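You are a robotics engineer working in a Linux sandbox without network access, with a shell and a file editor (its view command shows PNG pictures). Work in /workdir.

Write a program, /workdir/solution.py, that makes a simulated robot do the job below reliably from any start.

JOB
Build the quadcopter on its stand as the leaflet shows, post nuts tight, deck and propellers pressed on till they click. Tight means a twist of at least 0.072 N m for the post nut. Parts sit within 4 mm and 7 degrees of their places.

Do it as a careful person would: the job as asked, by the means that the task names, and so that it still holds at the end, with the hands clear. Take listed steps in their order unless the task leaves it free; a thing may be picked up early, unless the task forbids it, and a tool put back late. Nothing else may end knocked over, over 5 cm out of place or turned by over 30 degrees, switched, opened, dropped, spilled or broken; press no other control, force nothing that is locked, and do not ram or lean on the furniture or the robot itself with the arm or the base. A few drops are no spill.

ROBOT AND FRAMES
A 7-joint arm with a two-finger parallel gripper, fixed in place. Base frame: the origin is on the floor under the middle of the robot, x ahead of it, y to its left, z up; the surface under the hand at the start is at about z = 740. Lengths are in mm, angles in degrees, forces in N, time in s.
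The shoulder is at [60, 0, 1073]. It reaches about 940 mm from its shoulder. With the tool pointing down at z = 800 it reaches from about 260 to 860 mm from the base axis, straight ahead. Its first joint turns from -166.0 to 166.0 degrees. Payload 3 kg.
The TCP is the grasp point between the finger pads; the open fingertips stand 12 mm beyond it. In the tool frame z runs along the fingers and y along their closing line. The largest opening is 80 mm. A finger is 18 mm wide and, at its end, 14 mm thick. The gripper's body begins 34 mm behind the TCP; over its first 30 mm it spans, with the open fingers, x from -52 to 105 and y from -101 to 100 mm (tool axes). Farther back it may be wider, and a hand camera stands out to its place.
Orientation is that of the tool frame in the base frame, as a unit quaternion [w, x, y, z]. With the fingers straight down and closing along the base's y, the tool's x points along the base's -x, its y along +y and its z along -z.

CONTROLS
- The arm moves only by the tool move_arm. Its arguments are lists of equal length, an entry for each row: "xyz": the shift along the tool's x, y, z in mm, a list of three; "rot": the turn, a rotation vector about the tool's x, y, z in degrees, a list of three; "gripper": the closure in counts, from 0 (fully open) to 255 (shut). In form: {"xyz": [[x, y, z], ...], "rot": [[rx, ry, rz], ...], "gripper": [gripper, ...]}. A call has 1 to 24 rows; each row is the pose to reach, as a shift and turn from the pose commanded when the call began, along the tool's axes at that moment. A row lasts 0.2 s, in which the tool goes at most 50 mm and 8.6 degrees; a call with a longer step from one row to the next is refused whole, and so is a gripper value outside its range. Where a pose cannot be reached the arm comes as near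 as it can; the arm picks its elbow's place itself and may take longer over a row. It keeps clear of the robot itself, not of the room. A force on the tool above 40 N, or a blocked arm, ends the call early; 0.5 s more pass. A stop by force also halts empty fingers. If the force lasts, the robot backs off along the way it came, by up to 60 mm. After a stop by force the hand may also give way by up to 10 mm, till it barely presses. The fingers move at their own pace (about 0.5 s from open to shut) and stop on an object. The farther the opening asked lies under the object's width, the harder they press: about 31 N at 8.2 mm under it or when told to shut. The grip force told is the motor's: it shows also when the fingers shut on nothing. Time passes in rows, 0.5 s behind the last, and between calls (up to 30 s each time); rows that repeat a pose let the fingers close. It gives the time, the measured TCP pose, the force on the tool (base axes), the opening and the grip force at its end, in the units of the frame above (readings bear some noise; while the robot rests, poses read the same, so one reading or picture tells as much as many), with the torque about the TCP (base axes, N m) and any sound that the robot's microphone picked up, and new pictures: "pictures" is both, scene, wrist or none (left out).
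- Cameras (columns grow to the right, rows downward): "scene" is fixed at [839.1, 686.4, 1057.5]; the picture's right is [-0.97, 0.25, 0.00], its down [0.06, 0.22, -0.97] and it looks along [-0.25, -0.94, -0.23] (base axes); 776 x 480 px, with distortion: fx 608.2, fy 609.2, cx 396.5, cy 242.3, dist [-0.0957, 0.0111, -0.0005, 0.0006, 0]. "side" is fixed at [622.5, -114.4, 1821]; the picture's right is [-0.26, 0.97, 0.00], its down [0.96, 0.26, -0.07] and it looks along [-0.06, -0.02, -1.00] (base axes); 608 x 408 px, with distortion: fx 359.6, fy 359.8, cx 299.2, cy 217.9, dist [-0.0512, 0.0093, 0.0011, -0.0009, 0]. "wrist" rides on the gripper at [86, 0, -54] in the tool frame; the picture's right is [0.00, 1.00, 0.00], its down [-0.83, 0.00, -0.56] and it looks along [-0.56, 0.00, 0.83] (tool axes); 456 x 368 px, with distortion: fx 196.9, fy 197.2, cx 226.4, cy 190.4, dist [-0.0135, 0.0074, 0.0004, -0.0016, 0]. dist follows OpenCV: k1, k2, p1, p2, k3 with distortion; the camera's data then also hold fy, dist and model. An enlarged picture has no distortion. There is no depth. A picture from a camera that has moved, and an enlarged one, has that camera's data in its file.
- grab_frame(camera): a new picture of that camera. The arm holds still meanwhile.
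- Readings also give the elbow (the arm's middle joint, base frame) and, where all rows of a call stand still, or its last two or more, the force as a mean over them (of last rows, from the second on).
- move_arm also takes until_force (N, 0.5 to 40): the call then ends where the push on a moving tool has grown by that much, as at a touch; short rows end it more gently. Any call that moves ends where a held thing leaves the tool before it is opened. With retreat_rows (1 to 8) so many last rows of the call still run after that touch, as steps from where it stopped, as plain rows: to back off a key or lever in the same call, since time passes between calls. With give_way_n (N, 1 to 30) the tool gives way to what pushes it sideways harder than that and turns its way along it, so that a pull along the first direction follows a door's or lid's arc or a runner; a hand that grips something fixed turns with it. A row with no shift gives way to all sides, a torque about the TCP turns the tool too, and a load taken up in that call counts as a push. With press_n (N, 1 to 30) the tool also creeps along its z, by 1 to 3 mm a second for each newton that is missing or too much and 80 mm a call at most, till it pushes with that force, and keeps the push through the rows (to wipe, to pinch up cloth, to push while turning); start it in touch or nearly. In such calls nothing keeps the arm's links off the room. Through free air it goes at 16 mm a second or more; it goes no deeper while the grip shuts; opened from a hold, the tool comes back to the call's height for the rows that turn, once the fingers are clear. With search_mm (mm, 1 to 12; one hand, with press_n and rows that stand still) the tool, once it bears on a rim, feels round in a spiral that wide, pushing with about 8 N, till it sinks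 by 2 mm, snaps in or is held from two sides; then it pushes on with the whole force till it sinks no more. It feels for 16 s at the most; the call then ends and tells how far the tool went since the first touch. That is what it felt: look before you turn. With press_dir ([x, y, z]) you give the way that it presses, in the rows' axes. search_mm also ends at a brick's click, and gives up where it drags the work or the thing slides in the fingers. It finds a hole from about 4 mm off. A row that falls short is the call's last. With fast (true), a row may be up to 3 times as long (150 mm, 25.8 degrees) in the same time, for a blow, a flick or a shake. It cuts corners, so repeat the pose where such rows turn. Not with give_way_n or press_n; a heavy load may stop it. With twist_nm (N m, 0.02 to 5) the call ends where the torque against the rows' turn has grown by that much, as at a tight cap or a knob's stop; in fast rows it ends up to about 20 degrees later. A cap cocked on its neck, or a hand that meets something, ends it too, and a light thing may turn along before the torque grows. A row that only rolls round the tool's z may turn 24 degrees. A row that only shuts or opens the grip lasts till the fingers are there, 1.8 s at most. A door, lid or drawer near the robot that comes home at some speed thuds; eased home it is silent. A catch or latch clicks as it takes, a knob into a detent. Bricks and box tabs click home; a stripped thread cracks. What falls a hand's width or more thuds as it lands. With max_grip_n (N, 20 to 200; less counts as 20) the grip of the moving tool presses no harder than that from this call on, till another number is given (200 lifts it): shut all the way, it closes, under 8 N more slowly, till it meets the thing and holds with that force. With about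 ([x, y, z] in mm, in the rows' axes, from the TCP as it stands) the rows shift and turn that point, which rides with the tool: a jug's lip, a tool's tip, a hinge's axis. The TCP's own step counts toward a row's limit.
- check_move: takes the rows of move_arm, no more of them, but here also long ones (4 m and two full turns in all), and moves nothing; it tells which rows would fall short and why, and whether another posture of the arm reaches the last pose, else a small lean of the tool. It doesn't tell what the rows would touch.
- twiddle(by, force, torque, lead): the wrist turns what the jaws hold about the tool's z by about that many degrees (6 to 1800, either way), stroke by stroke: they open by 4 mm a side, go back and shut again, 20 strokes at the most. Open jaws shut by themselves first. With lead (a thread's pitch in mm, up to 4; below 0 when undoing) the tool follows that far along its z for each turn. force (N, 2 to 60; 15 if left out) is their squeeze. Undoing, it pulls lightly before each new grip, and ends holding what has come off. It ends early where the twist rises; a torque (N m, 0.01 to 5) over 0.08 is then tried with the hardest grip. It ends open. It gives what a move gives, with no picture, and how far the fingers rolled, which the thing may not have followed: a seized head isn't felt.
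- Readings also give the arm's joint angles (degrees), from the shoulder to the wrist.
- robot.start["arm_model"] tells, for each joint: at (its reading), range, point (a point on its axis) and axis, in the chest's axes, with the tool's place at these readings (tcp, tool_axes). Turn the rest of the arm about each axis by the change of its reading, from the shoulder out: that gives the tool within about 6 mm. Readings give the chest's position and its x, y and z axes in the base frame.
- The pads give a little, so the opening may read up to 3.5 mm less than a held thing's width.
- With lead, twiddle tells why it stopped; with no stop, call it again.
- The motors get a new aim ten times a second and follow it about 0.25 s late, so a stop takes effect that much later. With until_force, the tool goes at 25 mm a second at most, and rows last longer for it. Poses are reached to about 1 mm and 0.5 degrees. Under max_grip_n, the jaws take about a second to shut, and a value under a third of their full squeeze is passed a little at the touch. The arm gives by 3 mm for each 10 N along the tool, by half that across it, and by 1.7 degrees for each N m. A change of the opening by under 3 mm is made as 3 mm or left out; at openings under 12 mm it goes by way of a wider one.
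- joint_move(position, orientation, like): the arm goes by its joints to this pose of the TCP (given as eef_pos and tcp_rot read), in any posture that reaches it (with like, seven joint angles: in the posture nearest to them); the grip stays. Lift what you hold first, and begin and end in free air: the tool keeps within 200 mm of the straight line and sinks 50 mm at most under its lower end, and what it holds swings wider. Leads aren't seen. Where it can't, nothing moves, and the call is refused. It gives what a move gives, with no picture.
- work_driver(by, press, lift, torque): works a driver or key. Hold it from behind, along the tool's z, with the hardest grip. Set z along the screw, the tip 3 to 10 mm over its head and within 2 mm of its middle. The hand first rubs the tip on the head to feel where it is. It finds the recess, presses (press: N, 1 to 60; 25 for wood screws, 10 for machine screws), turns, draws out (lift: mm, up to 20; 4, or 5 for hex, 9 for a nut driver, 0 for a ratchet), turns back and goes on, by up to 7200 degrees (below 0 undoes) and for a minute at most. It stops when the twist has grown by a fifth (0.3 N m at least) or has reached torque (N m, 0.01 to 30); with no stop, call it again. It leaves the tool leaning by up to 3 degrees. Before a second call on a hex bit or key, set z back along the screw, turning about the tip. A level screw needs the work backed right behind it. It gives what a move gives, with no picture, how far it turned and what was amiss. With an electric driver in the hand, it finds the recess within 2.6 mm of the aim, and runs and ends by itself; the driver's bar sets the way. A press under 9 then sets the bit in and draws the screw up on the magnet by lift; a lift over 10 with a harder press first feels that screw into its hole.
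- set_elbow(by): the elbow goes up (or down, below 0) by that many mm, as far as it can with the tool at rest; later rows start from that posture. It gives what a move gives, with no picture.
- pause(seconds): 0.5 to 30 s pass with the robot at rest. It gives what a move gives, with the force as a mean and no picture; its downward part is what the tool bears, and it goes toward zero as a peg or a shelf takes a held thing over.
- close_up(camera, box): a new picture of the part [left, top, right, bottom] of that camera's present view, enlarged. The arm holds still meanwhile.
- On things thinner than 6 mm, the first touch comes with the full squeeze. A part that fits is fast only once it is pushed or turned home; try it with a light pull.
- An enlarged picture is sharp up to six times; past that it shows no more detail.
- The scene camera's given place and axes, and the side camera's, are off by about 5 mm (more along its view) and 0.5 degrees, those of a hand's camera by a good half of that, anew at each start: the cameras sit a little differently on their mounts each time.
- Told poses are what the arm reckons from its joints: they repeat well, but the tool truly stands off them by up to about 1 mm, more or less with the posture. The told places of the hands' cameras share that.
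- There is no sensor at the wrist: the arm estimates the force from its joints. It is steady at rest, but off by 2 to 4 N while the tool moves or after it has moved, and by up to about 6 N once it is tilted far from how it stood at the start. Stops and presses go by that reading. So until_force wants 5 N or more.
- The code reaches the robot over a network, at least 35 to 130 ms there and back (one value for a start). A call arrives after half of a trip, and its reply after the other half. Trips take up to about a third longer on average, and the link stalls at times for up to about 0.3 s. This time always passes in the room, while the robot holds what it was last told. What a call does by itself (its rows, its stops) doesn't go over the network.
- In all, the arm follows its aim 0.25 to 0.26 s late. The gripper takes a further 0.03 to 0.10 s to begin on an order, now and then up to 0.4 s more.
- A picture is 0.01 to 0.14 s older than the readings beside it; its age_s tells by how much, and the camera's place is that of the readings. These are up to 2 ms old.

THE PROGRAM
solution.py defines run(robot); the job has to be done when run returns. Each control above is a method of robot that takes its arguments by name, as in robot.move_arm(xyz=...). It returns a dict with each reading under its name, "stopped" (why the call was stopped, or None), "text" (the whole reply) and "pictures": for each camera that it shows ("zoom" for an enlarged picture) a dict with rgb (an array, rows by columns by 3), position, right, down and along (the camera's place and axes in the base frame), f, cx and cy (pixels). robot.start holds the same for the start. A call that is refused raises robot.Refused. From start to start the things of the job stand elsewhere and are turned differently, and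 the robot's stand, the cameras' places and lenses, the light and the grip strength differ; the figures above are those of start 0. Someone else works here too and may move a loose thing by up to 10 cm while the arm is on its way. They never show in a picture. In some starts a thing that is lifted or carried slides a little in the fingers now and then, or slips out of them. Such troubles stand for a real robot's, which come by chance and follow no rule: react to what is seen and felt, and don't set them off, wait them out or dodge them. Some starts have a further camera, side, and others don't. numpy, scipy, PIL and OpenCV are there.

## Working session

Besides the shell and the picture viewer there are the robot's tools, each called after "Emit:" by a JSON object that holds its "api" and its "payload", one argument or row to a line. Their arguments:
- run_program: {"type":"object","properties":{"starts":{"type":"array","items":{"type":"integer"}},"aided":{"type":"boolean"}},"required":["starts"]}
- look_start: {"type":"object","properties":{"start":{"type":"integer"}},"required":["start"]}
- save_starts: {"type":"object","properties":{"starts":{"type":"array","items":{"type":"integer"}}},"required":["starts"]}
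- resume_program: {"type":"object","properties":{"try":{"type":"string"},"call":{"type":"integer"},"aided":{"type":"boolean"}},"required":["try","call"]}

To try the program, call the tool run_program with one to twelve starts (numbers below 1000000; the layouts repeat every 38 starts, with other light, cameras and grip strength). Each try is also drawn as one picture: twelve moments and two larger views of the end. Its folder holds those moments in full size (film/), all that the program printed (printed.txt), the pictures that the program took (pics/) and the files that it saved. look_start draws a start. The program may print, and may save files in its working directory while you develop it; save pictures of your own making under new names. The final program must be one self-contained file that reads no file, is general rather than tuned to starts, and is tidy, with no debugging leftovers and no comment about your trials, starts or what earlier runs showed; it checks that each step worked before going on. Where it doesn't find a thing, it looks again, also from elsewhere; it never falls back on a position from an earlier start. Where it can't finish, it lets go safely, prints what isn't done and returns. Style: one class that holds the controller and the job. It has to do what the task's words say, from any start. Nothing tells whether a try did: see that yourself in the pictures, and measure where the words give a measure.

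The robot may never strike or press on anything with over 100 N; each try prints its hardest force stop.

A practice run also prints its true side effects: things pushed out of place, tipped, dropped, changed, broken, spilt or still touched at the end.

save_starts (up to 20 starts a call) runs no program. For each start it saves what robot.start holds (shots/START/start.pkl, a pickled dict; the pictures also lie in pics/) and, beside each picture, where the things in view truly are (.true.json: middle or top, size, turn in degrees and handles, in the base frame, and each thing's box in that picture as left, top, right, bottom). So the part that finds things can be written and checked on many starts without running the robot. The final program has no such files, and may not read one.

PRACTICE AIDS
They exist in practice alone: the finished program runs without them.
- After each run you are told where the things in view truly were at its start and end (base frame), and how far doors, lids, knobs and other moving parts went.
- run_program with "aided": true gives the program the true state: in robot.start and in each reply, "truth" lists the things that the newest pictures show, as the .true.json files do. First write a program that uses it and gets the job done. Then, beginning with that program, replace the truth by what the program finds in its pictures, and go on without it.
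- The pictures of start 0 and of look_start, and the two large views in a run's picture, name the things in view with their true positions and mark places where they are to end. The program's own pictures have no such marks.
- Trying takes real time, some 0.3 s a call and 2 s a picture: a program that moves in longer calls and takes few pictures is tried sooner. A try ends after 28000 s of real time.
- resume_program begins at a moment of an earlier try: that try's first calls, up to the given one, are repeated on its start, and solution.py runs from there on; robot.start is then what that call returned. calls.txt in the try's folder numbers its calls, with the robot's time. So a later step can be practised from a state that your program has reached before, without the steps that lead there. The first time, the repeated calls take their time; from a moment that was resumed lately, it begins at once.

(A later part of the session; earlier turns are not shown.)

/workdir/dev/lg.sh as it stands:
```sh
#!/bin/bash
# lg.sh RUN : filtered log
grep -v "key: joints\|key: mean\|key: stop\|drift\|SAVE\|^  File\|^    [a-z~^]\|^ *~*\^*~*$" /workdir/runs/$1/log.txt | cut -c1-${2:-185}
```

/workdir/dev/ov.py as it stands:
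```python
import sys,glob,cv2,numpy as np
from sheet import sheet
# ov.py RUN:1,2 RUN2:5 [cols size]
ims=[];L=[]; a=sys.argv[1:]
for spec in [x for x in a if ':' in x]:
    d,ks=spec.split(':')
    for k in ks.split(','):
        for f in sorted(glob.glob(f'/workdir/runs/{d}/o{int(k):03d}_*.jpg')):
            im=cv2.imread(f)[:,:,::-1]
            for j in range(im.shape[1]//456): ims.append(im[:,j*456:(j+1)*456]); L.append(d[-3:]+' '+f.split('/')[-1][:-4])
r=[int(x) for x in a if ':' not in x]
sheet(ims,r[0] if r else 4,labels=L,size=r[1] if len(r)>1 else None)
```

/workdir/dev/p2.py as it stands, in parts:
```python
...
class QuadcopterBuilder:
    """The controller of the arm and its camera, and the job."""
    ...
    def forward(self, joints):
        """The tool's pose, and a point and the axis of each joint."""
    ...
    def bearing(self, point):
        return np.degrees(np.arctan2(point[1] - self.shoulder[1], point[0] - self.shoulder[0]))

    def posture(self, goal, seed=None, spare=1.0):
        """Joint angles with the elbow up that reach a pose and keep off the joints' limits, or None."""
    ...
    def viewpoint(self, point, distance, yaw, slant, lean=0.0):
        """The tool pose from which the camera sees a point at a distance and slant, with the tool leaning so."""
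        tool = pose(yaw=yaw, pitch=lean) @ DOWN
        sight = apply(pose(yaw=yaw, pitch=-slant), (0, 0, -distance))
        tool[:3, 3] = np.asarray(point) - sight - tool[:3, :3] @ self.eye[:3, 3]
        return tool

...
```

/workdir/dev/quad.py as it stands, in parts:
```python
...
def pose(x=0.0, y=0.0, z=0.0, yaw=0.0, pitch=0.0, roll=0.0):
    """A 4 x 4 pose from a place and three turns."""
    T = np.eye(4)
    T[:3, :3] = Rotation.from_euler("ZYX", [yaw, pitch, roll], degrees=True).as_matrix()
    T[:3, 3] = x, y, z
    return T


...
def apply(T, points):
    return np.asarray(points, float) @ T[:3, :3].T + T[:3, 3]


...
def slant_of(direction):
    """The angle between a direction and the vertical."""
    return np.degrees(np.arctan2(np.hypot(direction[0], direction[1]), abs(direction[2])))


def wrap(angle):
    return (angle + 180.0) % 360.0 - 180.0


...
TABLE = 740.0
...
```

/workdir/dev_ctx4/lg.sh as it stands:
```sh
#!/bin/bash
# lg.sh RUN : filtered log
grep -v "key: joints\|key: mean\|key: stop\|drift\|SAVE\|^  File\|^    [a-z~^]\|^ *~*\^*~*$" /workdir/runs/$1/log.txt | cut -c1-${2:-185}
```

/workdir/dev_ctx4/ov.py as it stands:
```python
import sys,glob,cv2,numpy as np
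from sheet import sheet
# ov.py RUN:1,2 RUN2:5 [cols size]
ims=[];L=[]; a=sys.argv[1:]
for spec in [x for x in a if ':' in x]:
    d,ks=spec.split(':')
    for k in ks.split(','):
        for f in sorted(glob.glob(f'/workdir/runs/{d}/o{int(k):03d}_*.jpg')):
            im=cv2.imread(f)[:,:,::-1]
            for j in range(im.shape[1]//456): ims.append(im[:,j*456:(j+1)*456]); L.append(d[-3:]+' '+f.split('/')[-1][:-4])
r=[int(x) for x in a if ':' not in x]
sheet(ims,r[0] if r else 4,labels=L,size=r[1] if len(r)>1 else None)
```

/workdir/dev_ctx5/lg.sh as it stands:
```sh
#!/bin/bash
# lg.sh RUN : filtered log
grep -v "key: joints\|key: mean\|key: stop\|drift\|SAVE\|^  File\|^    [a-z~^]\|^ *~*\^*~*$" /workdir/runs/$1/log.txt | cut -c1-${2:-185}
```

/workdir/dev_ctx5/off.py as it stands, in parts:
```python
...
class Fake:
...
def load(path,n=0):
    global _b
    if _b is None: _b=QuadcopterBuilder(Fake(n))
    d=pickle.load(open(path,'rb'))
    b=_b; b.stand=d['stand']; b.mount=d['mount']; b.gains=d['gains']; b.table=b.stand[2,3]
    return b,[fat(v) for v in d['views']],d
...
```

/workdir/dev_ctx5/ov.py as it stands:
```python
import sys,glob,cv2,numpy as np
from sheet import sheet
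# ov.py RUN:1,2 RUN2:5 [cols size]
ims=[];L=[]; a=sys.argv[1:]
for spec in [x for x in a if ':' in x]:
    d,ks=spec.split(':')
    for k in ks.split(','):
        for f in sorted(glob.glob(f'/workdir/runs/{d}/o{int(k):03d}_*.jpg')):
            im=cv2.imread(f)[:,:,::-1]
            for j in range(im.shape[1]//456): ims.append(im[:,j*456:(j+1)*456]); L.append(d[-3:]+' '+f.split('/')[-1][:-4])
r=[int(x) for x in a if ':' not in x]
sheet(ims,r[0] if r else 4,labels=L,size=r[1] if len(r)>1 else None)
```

```bash
cd /workdir; F() { grep -v "SAVE\|key: joints\|key: mean" | sed 's/the force on the tool passed its limit at//; s/(the readings are from after the[ a-z]*//; s/the commanded pose is now the measured one//' | cut -c1-170; }; for s in 20 21 22 23 24 18 52; do echo == $s; grep -B4 "SETBACK" runs/018_start$s/log.txt | grep -v "prop" | F | head -26; done
```

```text
== 20
[276 t345] == INSTALL nut
[282 t352] locate lying nut [-37.02 115.17  -0.61] yaw 62.2 tilt 2.5 moved 0.7 fits 20 shown 0.93 o045
[282 t352] grasp lying nut grip [ 6.12  0.   15.65] yaw -0 lean 45 w 14 o 24
[293 t366]   descend left 3.42 err [ 1.95  0.03 -2.85  0.21  0.05  0.09] F [-1.8  0.7  0.9]
[293 t366] SETBACK the fingers met something beside the lying nut
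--
[322 t406]   descend left 0.1 err [-0.1   0.16 -0.13 -0.19 -0.01 -0.07] F [-1.5  0.5  0.7]
[324 t409] set down lying nut [  26.1  -194.74   -0.01] yaw -12.1 tilt 0.2
[330 t415] locate lying nut [  25.48 -196.63    0.01] yaw -12.3 tilt 0.2 moved 2.0 fits 19 shown 0.84 o049
[330 t415] grasp lying nut grip [ 6.12  0.   15.65] yaw -0 lean 45 w 14 o 24
[335 t422] SETBACK the lying nut has moved
--
[523 t945] == INSTALL nut
[529 t953] locate lying nut [-37.05 114.82  -0.69] yaw 63.4 tilt 0.2 moved 0.7 fits 19 shown 0.86 o075
[529 t953] grasp lying nut grip [ 5. -0. 16.] yaw 180 lean 0 w 14 o 19
[539 t966]   descend left 4.87 err [-0.43  0.11 -4.87 -0.02  0.11 -0.27] F [-1.3 -0.2 -0.4]
[539 t966] SETBACK the fingers met something beside the lying nut
--
[1169 t2031]    STOP: stopped in row 3:  44 N F [-1.7  0.6  0. ] w 0.0 at [ 87.49 118.07  53.16] yaw -135.0 tilt 0.2
[1169 t2031] SETBACK a move was stopped: stopped in row 3:  44 N ); 
--
[1208 t2090]   dragged to [ 51.77 153.98  -1.  ] yaw -3.3 tilt 0.2
[1222 t2108]    STOP: stopped in row 3:  41 N F [ 0.2 -0.5 -0.6] w 0.0 at [ 86.36 117.36  52.06] yaw -135.0 tilt 0.2
[1222 t2108] SETBACK a move was stopped: stopped in row 3:  41 N ); 
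--
[1306 t2228]   dragged to [ 51.86 154.    -1.  ] yaw -3.3 tilt 0.2
== 21
[512 t909]   descend left 0.08 err [ 0.17  0.11 -0.04  0.12  0.11  0.12] F [2.9 2.7 2.3]
[514 t912] set down lying nut [ 165.03 -176.68    0.01] yaw -146.6 tilt 0.1
[520 t918] locate lying nut [ 164.41 -175.56    0.62] yaw -146.8 tilt 0.1 moved 1.4 fits 19 shown 0.82 o075
[520 t918] grasp lying nut grip [ 6.12  0.   15.65] yaw -0 lean 45 w 14 o 24
[525 t925] SETBACK the lying nut has moved
--
[626 t1182] == INSTALL nut
[632 t1189] locate lying nut [ 94.   111.93   1.3 ] yaw -60.8 tilt 7.6 moved 1.7 fits 18 shown 0.32 o089
[632 t1189] grasp lying nut grip [-6.34  0.   18.94] yaw 180 lean 42 w 14 o 24
[644 t1202]   descend left 5.89 err [ 4.29 -0.7  -4.04 -0.22 -0.14 -0.23] F [-0.1  5.1 -1.4]
[644 t1202] SETBACK the fingers met something beside the lying nut
== 22
[53 t59] == INSTALL plate
[59 t73] locate plate [-167.13 -285.79   -0.25] yaw -87.5 tilt 0.1 moved 0.3 fits 11 shown 0.87 o001
[59 t73] grasp plate grip [24.   0.  12.2] yaw -0 lean 0 w 55.8 o 60.8
[69 t85]   descend left 10.66 err [  0.42  -0.4  -10.66  -0.     0.16  -0.16] F [-0.3 -0.7  2. ]
[69 t85] SETBACK the fingers met something beside the plate
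== 23
[133 t178] == INSTALL red arm
[140 t187] locate red arm [-129.55 -326.53    1.  ] yaw -22.2 tilt 0.1 moved 1.3 fits 3 shown 0.89 o016
[140 t187] grasp red arm grip [-0.   0.  13.2] yaw -0 lean 0 w 14.2 o 19.2
[150 t203]   descend left 8.68 err [-0.   -0.57 -8.68 -0.19  0.13 -0.2 ] F [0.3 0.5 1.6]
[150 t203] SETBACK the fingers met something beside the red arm
[158 t213] locate red arm [-129.35 -326.48    1.18] yaw -22.2 tilt 0.1 moved 0.4 fits 3 shown 0.90 o017
[158 t213] grasp red arm grip [ 1.24 -0.   15.12] yaw 180 lean 15 w 14.2 o 19.2
[168 t227]   descend left 8.5 err [ 2.03  0.15 -8.25 -0.    0.16  0.05] F [-2.5  0.2  1.8]
[168 t227] SETBACK the fingers met something beside the red arm
[176 t238] locate red arm [-129.6  -326.43    1.5 ] yaw -22.2 tilt 0.1 moved 0.4 fits 11 shown 0.85 o018
[176 t238] grasp red arm grip [-1.24  0.   15.12] yaw -0 lean 15 w 14.2 o 19.2
[186 t252]   descend left 8.16 err [ 1.59 -0.19 -8.03  0.24  0.05 -0.29] F [ 0.5 -0.2  0.9]
[186 t252] SETBACK the fingers met something beside the red arm
--
[463 t748] locate lying nut [120.54  56.59   0.27] yaw -22.7 tilt 0.1 moved 0.4 fits 10 shown 0.87 o061
[463 t748] grasp lying nut grip [ 6.12  0.   15.65] yaw -0 lean 45 w 14 o 24
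[474 t763]   descend left 0.11 err [-0.02 -0.2  -0.17 -0.07  0.01  0.36] F [ 0.8 -1.5  0.6]
[477 t766]   held lying nut w 13.3 d [-0.02 -0.06 -0.02] dp [ 0.32 -0.16  0.39] fits 1 shown 0.83 o062 
[478 t768] SETBACK no clear way to a pose
--
== 24
[58 t81] grasp plate grip [-0.   0.  12.2] yaw -0 lean 0 w 55.8 o 65.8
[68 t96]   descend left 0.74 err [-0.29 -0.23 -0.74  0.03 -0.11 -0.07] F [ 1.2 -0.9  2.7]
[71 t99]   held plate w 55.0 d [-0.01 -0.21  0.06] dp [ 0.09 -0.14  0.17] fits 1 shown 0.85 o002 
[74 t104]    STOP: the held thing left the tool;  F [ 2.2 -1.2  1.7] w 0.0 at [-73.88 -65.55  76.35] yaw 135.1 tilt 0.0
[75 t106] SETBACK the plate slipped out of the fingers
--
[114 t152] grasp plate grip [-0.   0.  12.2] yaw -0 lean 0 w 55.8 o 65.8
[124 t164]   descend left 0.7 err [ 0.3   0.35 -0.7  -0.11  0.04  0.12] F [2.7 0.9 3.7]
[127 t167]   held plate w 55.0 d [-0.12 -0.28 -0.19] dp [-0.88 -0.13  0.27] fits 1 shown 0.89 o007 
[129 t169]    STOP: the held thing left the tool;  F [ 1.5  0.5 -1.2] w 0.0 at [ -31.78 -179.64   56.08] yaw 135.1 tilt 0.0
[130 t171] SETBACK the plate slipped out of the fingers
--
[858 t1614] locate deck [160.   218.91  -0.35] yaw -93.0 tilt 0.0 moved 1.1 fits 11 shown 0.80 o126
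[858 t1614] grasp deck grip [-0.   0.  16.5] yaw -0 lean 0 w 33.6 o 43.6
[868 t1626]   descend left 0.3 err [ 0.41 -0.24 -0.3  -0.15 -0.06  0.02] F [-0.6  0.6  1.4]
[869 t1626]    STOP: stopped in row 1:  40 N F [ 0.6 -0.5 -0.3] w 39.4 at [160.73 219.18  16.68] yaw 135.1 tilt 0.0
[870 t1628] SETBACK the fingers did not get the deck
== 18
[466 t713]   descend left 0.08 err [ 0.32 -0.5   0.01  0.22  0.19  0.14] F [ 0.8 -0.7  1.1]
[468 t716] set down lying nut [ 158.18 -174.25   -0.  ] yaw -72.5 tilt 0.1
[474 t722] locate lying nut [ 159.2  -174.13   -0.39] yaw -73.1 tilt 0.1 moved 1.0 fits 20 shown 0.95 o070
[474 t722] grasp lying nut grip [ 6.12  0.   15.65] yaw -0 lean 45 w 14 o 24
[478 t728] SETBACK the lying nut has moved
--
[564 t973] locate lying nut [-146.58    3.18   -0.38] yaw -127.2 tilt 0.1 moved 0.6 fits 19 shown 0.75 o082
[564 t973] grasp lying nut grip [ 1.79 -0.   16.39] yaw 180 lean 30 w 14 o 24
[574 t984]   descend left -0.78 err [-0.36 -0.14  0.69  0.1   0.4  -0.18] F [ 0.4 -0.4  0. ]
[577 t988]   held lying nut w 13.0 d [-0.02  0.04  0.03] dp [-0.14 -0.07 -0.15] fits 1 shown 0.86 o083 
[580 t995] SETBACK an order was refused: it found no way there; nothing moved
== 52
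[128 t178] grasp red arm grip [ 0.  -0.  13.2] yaw 180 lean 0 w 14.2 o 24.2
[137 t192]   descend left 0.07 err [ 0.13 -0.67 -0.07  0.25 -0.21  0.15] F [-1.5  1.1  1.8]
[140 t196]   held red arm w 12.9 d [-0.01 -0.04  0.22] dp [-0.51 -0.25 -0.02] fits 70 shown 0.63 o012 
[141 t198]    STOP: stopped in row 4: the held thing left the tool;  F [ 0.6  1.3 -1.1] w 0.0 at [ 146.51 -173.96   58.21] yaw -135.0 tilt 0.2
[142 t199] SETBACK the red arm slipped out of the fingers
```

```bash
cd /workdir; for r in 018_start13 018_start18 018_start20 018_start21 018_start23 017_start12; do echo == $r; grep -A3 "has moved" runs/$r/log.txt | grep "locate" | cut -c1-150; done; dev/lg.sh 018_start23 165 | sed -n '/186 t252/,/inspect/p' | head -14;  dev/lg.sh 018_start24 165 | sed -n '/75 t106/,/129 t169/p' | head -24; dev/py dev/ov.py 018_start23:16 018_start22:1 018_start21:89 018_start20:45,75 018_start24:3 4 380
```

```text
== 018_start13
[351 t447] locate lying nut [-18.15 117.6   -0.81] yaw -151.8 tilt 0.1 moved 90.9 fits 4 shown 0.96 o053
== 018_start18
[490 t741] locate lying nut [  67.23 -151.67    0.22] yaw -101.0 tilt 0.1 moved 97.5 fits 19 shown 0.81 o071
== 018_start20
[348 t436] locate lying nut [  34.45 -277.28    0.63] yaw -40.2 tilt 0.2 moved 83.6 fits 19 shown 0.82 o050
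== 018_start21
[537 t938] locate lying nut [143.37 -95.01   0.17] yaw -163.0 tilt 0.1 moved 84.9 fits 19 shown 0.86 o076
== 018_start23
[1095 t1997] locate orange propeller [ 35.24 239.41  -0.43] yaw 87.1 tilt 0.1 moved 98.1 fits 11 shown 0.85 o155
== 017_start12
[738 t1306] locate lying nut [-172.82  114.67   -0.19] yaw 73.1 tilt 0.2 moved 67.8 fits 19 shown 0.81 o106
[186 t252]   descend left 8.16 err [ 1.59 -0.19 -8.03  0.24  0.05 -0.29] F [ 0.5 -0.2  0.9]
[186 t252] SETBACK the fingers met something beside the red arm
[188 t256] SURVEY ['plate', 'red arm', 'black arm', 'power board', 'nut', 'lying nut', 'camera', 'autopilot', 'deck', 'battery', 'white propeller', 'orange propeller
[214 t282]   surveyed 16
[220 t294] locate red arm [-129.2  -326.46    1.34] yaw -22.2 tilt 0.1 moved 1.7 fits 3 shown 0.91 o019
[220 t294] grasp red arm grip [54.9  0.  20. ] yaw -0 lean 0 w 27.2 o 37.2
[229 t307]   descend left -0.16 err [ 0.22 -0.61  0.16 -0.13  0.22  0.19] F [-1.  -0.8  0.9]
[232 t310]   held red arm w 26.7 d [0.01 0.56 0.16] dp [ 0.45 -0.14  0.1 ] fits 1 shown 0.82 o020 
[236 t315]   held red arm w 26.7 d [ 0.03  0.06 -0.07] dp [-0.08  0.02  0.09] fits 1 shown 0.82 o021 
[238 t321]   descend left 0.1 err [ 0.31  0.39 -0.1   0.1   0.08  0.09] F [ 0.4 -0.2  2.3]
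[240 t323] set down red arm [ -25.05 -336.24   -0.02] yaw -22.5 tilt 0.1
[246 t330] locate red arm [ -25.07 -335.41    1.4 ] yaw -22.5 tilt 0.1 moved 1.6 fits 3 shown 0.89 o022
[246 t330] grasp red arm grip [-0.   0.  13.2] yaw -0 lean 0 w 14.2 o 24.2
[255 t342]   descend left -0.43 err [ 0.47  0.47  0.43  0.22 -0.29 -0.49] F [-0.1 -0.2  0. ]
[75 t106] SETBACK the plate slipped out of the fingers
[87 t118] locate plate [-125.99  -74.97    4.03] yaw -89.2 tilt 9.0 moved 54.3 fits 11 shown 0.89 o003
[87 t118] grasp plate grip [-20.   0.  18.] yaw -0 lean 0 w 44.1 o 54.1
[96 t128]   descend left 0.29 err [-0.   -0.56 -0.38  0.16  0.28  0.07] F [0.6 0.5 0.2]
[99 t131]   held plate w 42.8 d [ 0.18 -0.16 -0.39] dp [-0.91 -0.06  0.07] fits 1 shown 0.85 o004 
[105 t138]   held plate w 42.8 d [ 0.14 -0.06  0.02] dp [-0.26 -0.05  0.13] fits 1 shown 0.86 o005 
[106 t143]   descend left -0.17 err [-0.47 -0.35  0.16  0.08 -0.15  0.09] F [1.  0.2 1.2]
[108 t146] set down plate [ -32. -180.    0.] yaw -88.9 tilt 0.0
[114 t152] locate plate [ -32.35 -179.82   -0.49] yaw -89.1 tilt 0.0 moved 0.6 fits 12 shown 0.87 o006
[114 t152] grasp plate grip [-0.   0.  12.2] yaw -0 lean 0 w 55.8 o 65.8
[124 t164]   descend left 0.7 err [ 0.3   0.35 -0.7  -0.11  0.04  0.12] F [2.7 0.9 3.7]
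[127 t167]   held plate w 55.0 d [-0.12 -0.28 -0.19] dp [-0.88 -0.13  0.27] fits 1 shown 0.89 o007 
[129 t169]    STOP: the held thing left the tool; the commanded pose is now the measured one F [ 1.5  0.5 -1.2] w 0.0 at [ -31.78 -179.64   56.08] yaw 135.1 tilt 0.0
```

View /tmp/a.png

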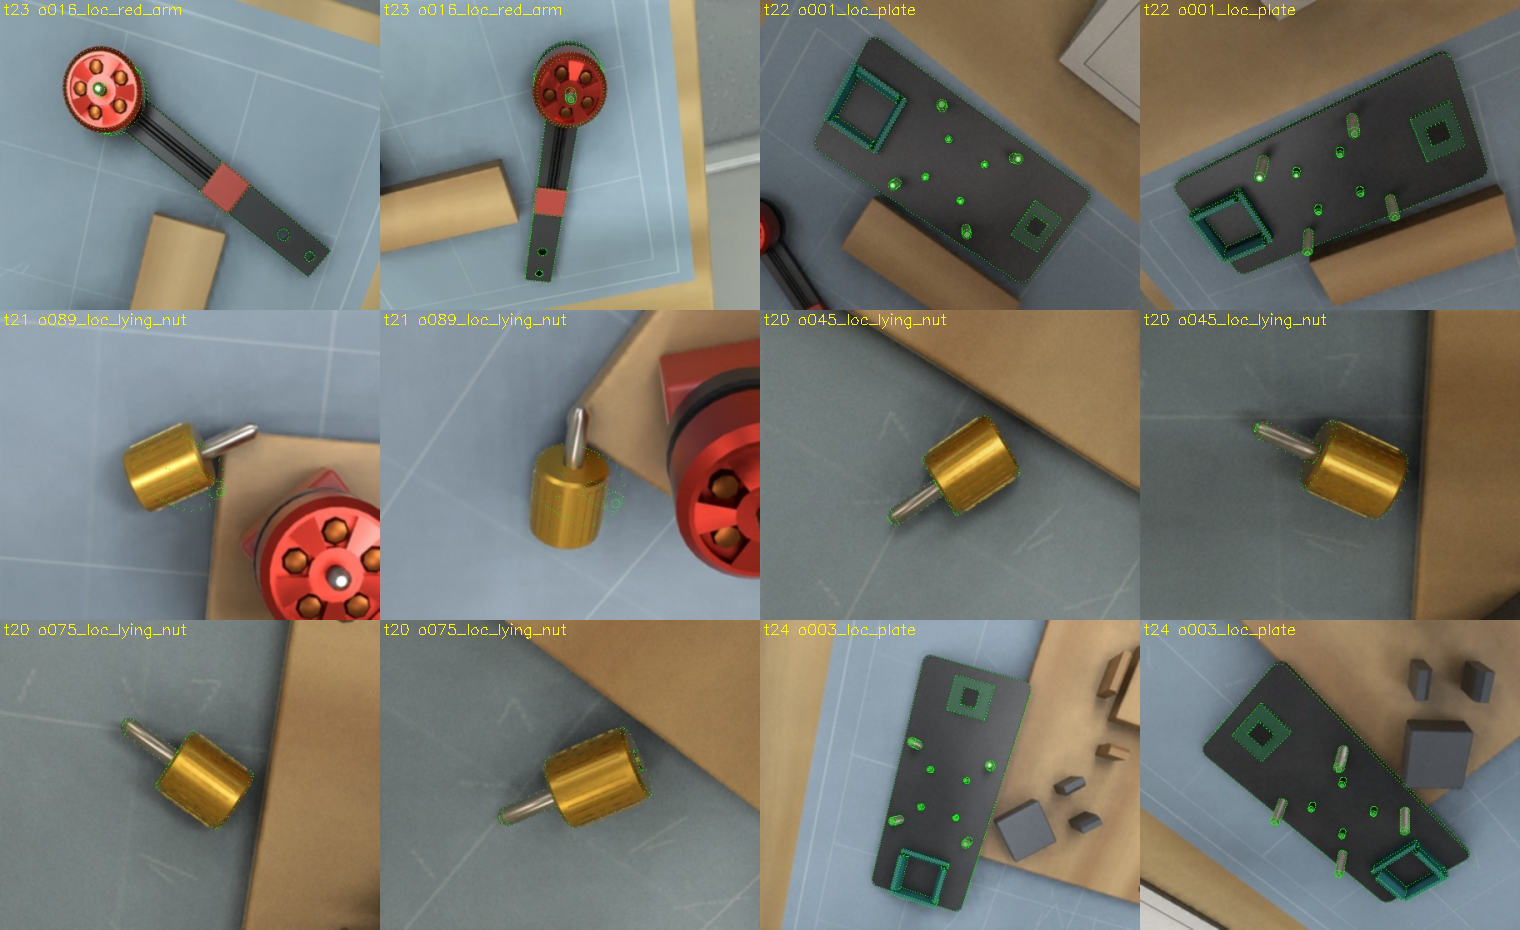

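```bash
cd /workdir; dev/lg.sh 018_start21 165 | sed -n '/644 t1202/,/inspect/p' | sed -n 2,8p; dev/py - <<'EOF'
from off import *
np.set_printoptions(precision=1,suppress=True,linewidth=200)
for n in list(range(20))+[48]:
    s=pickle.load(open(f'/workdir/shots/{n}/start.pkl','rb'))
    print(n,np.array(s['joint angles']),np.array(s['eef_pos']),np.array(s['elbow']),np.array(s['tcp_rot']))
print(np.array(s['arm_model']['range']).T)
b=QuadcopterBuilder(Fake(48))
first=b.bearing(b.tool[:3,3]); print(first)
bearings = sorted((-65, -25, 15, 55, 95, 135), key=lambda bearing: abs(wrap(bearing - first)))
point = apply(pose(*b.shoulder[:2], TABLE, bearings[0]), (480, 0, 0))
j=b.posture(b.viewpoint(point, 420, bearings[0], 10, 18)); print(j)
for a in np.linspace(b.joints,j,7):
    T=b.forward(a)[0]; print(a,T[:3,3],slant_of(T[:3,2]))
EOF
```

```text
[644 t1202] SETBACK the fingers met something beside the lying nut
[652 t1212] locate lying nut [ 93.81 111.99   1.08] yaw -62.1 tilt 7.6 moved 0.3 fits 18 shown 0.42 o090
[652 t1212] DRAG lying nut [ 93.81 111.99   1.08] yaw -62.1 tilt 7.6
[663 t1232]   dragged to [104.81 131.04   1.12] yaw -62.1 tilt 7.6
[672 t1243] locate lying nut [ 99.4  123.91  -0.33] yaw -60.0 tilt 0.1 moved 9.5 fits 20 shown 0.94 o091
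[672 t1243] grasp lying nut grip [-3.76 -0.   15.42] yaw 180 lean 15 w 14 o 24
[683 t1259]   descend left 0.16 err [-0.22 -0.65 -0.23 -0.07  0.13  0.2 ] F [-0.7  3.4  0.9]
0 [  6.2 -32.4 -48.  141.5 -26.2  64.  -24.8] [ 352.1 -302.6 1060.4] [ -54.8  -73.9 1369. ] [0. 0. 1. 0.]
1 [ 22.7  -5.5   0.3 131.3   0.   54.2  23.1] [ 519.6  195.8 1031. ] [ 108.    20.  1394.8] [0. 0. 1. 0.]
2 [ 56.6  -3.6   0.3 123.5   0.   60.1  56.8] [ 347.2  439.2 1066.5] [  94.   53. 1394.] [0. 0. 1. 0.]
3 [ 69.9 -17.7   0.  140.5   0.   57.2  70. ] [ 209.7  411.6 1053.7] [  54.   -17.  1399.1] [0. 0. 1. 0.]
4 [ 55.9  -7.5   0.6 124.6   0.1  62.9  56.5] [ 340.4  423.4 1088.6] [  81.9   34.  1397. ] [0. 0. 1. 0.]
5 [ 16.1 -23.6 -45.6 132.7 -18.3  65.5 -19.1] [ 440.9 -255.1 1090.2] [   5.   -76.8 1386. ] [-0.  0.  1.  0.]
6 [ 13.1 -35.5   0.1 152.2   0.   63.3  13.2] [ 402.6   80.4 1072.6] [ -53.1  -25.9 1377.8] [ 0.  0.  1. -0.]
7 [ 32.7 -28.2   0.  146.5   0.   61.7  32.7] [ 386.9  210.1 1073.6] [  -4.   -41.  1389.8] [ 0. -0.  1.  0.]
8 [  9.3 -16.3   0.  141.1   0.   55.2   9.2] [ 495.    70.7 1041. ] [  51.    -2.  1398.9] [0. 0. 1. 0.]
9 [ 12.  -27.4   0.5 154.7   0.2  52.7  12.2] [ 422.3   80.2 1017.5] [ -11.1  -14.1 1391. ] [ 0. -0.  1. -0.]
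10 [ 32.1 -20.5   1.1 137.7   0.4  62.8  32.9] [ 422.6  238.  1088.5] [  31.1  -15.9 1397.8] [0. 0. 1. 0.]
11 [ 50.  -17.8   0.  137.4   0.   60.5  50.1] [ 345.8  340.8 1074.2] [  48.   -14.1 1399. ] [0. 0. 1. 0.]
12 [ 29.8 -12.8   0.5 137.5   0.2  55.3  30.2] [ 458.1  232.4 1041.4] [  69.     5.9 1399.2] [0. 0. 1. 0.]
13 [ 60.2 -26.9  35.9 144.9  18.1  58.7  83.5] [   3.2  408.4 1045.6] [ -24.   -48.1 1385.1] [0. 0. 1. 0.]
14 [ -6.2 -19.2  -1.3 143.4  -0.5  55.7  -7.1] [ 482.3  -55.8 1043.6] [  33.9    0.9 1399.3] [0. 0. 1. 0.]
15 [ 42.2 -17.6  60.8 127.3  17.3  62.6  93.7] [ -85.6  477.6 1072.7] [ -31.1   15.1 1385.9] [0. 0. 1. 0.]
16 [ 69.4  -6.6  17.6 131.6   2.4  54.7  85.4] [  84.   496.  1034.7] [  51.1   47.9 1395.8] [0. 0. 1. 0.]
17 [ -8.2 -19.7  -6.2 142.6  -2.6  56.9 -12.8] [ 473.5 -108.  1051.4] [  29.9   -5.1 1397.9] [ 0. -0.  1. -0.]
18 [ 60.   -2.6   1.8 125.3   0.1  57.3  61.5] [ 306.9  462.2 1047.3] [  92.   60. 1392.] [ 0. -0.  1.  0.]
19 [ -5.9 -29.3  -1.  148.9  -0.5  60.5  -6.6] [ 436.6  -45.9 1063.4] [ -21.9    7.2 1389. ] [-0.  0.  1.  0.]
48 [ 83.   -6.2  32.  128.3   3.9  57.1 112.7] [-159.2  458.2 1047.8] [  21.    40.2 1394.9] [0. 0. 1. 0.]
[[-164.  -99. -164.    6. -164.  -33. -209.]
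 [ 164.   99.  164.  174.  164.  179.  119.]]
115.5559828259915
[135.   -2.1   0.  117.8  -0.   82.3  -0. ]
[ 83.   -6.2  32.  128.3   3.9  57.1 112.7] [-160.   457.7 1047.7] 0.08056926632204303
[ 91.7  -5.5  26.7 126.6   3.2  61.3  93.9] [-184.   439.6 1052.6] 2.902792467255892
[100.3  -4.8  21.3 124.8   2.6  65.5  75.1] [-206.   420.2 1057.1] 5.804896047757545
[109.   -4.2  16.  123.1   1.9  69.7  56.3] [-225.9  399.8 1061.5] 8.775056210009282
[117.6  -3.5  10.7 121.3   1.3  73.9  37.6] [-243.8  378.5 1065.9] 11.804223240665355
[126.3  -2.8   5.3 119.6   0.6  78.1  18.8] [-259.7  356.5 1070.5] 14.882608895451728
[135.   -2.1   0.  117.8  -0.   82.3  -0. ] [-273.8  334.1 1075.5] 17.999654736022617
```

```bash
cd /workdir; ls runs/018_start22/pics | head -8; ls runs/018_start22/pics | wc -l; f=$(ls runs/018_start22/pics/*.json | sed -n 30p); echo $f; cat $f | cut -c1-600; du -sh runs; df -h /workdir | tail -1; grep -n "close_up" runs/018_start22/calls.txt | sed -n 18,24p
```

```text
000_scene.json
000_scene.png
000_side.json
000_side.png
000_wrist.json
000_wrist.png
004_zoom.json
004_zoom.png
548
runs/018_start22/pics/1004_zoom.json
{"position": [323.6, -94.4, 891.2], "right": [-0.9926, 0.1211, 0.0004], "down": [0.1209, 0.9899, 0.0736], "along": [0.0085, 0.0731, -0.9973], "f": 388.1, "cx": 221.8, "cy": 94.8, "age_s": 0.048}
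4.3G	runs
/dev/vda        252G  5.8G   76G   8% /
47:47 51.6 s close_up
50:50 55.9 s close_up
53:53 58.8 s close_up
56:56 69.6 s close_up
59:59 73.2 s close_up
63:63 79.0 s close_up
74:74 91.5 s close_up
```

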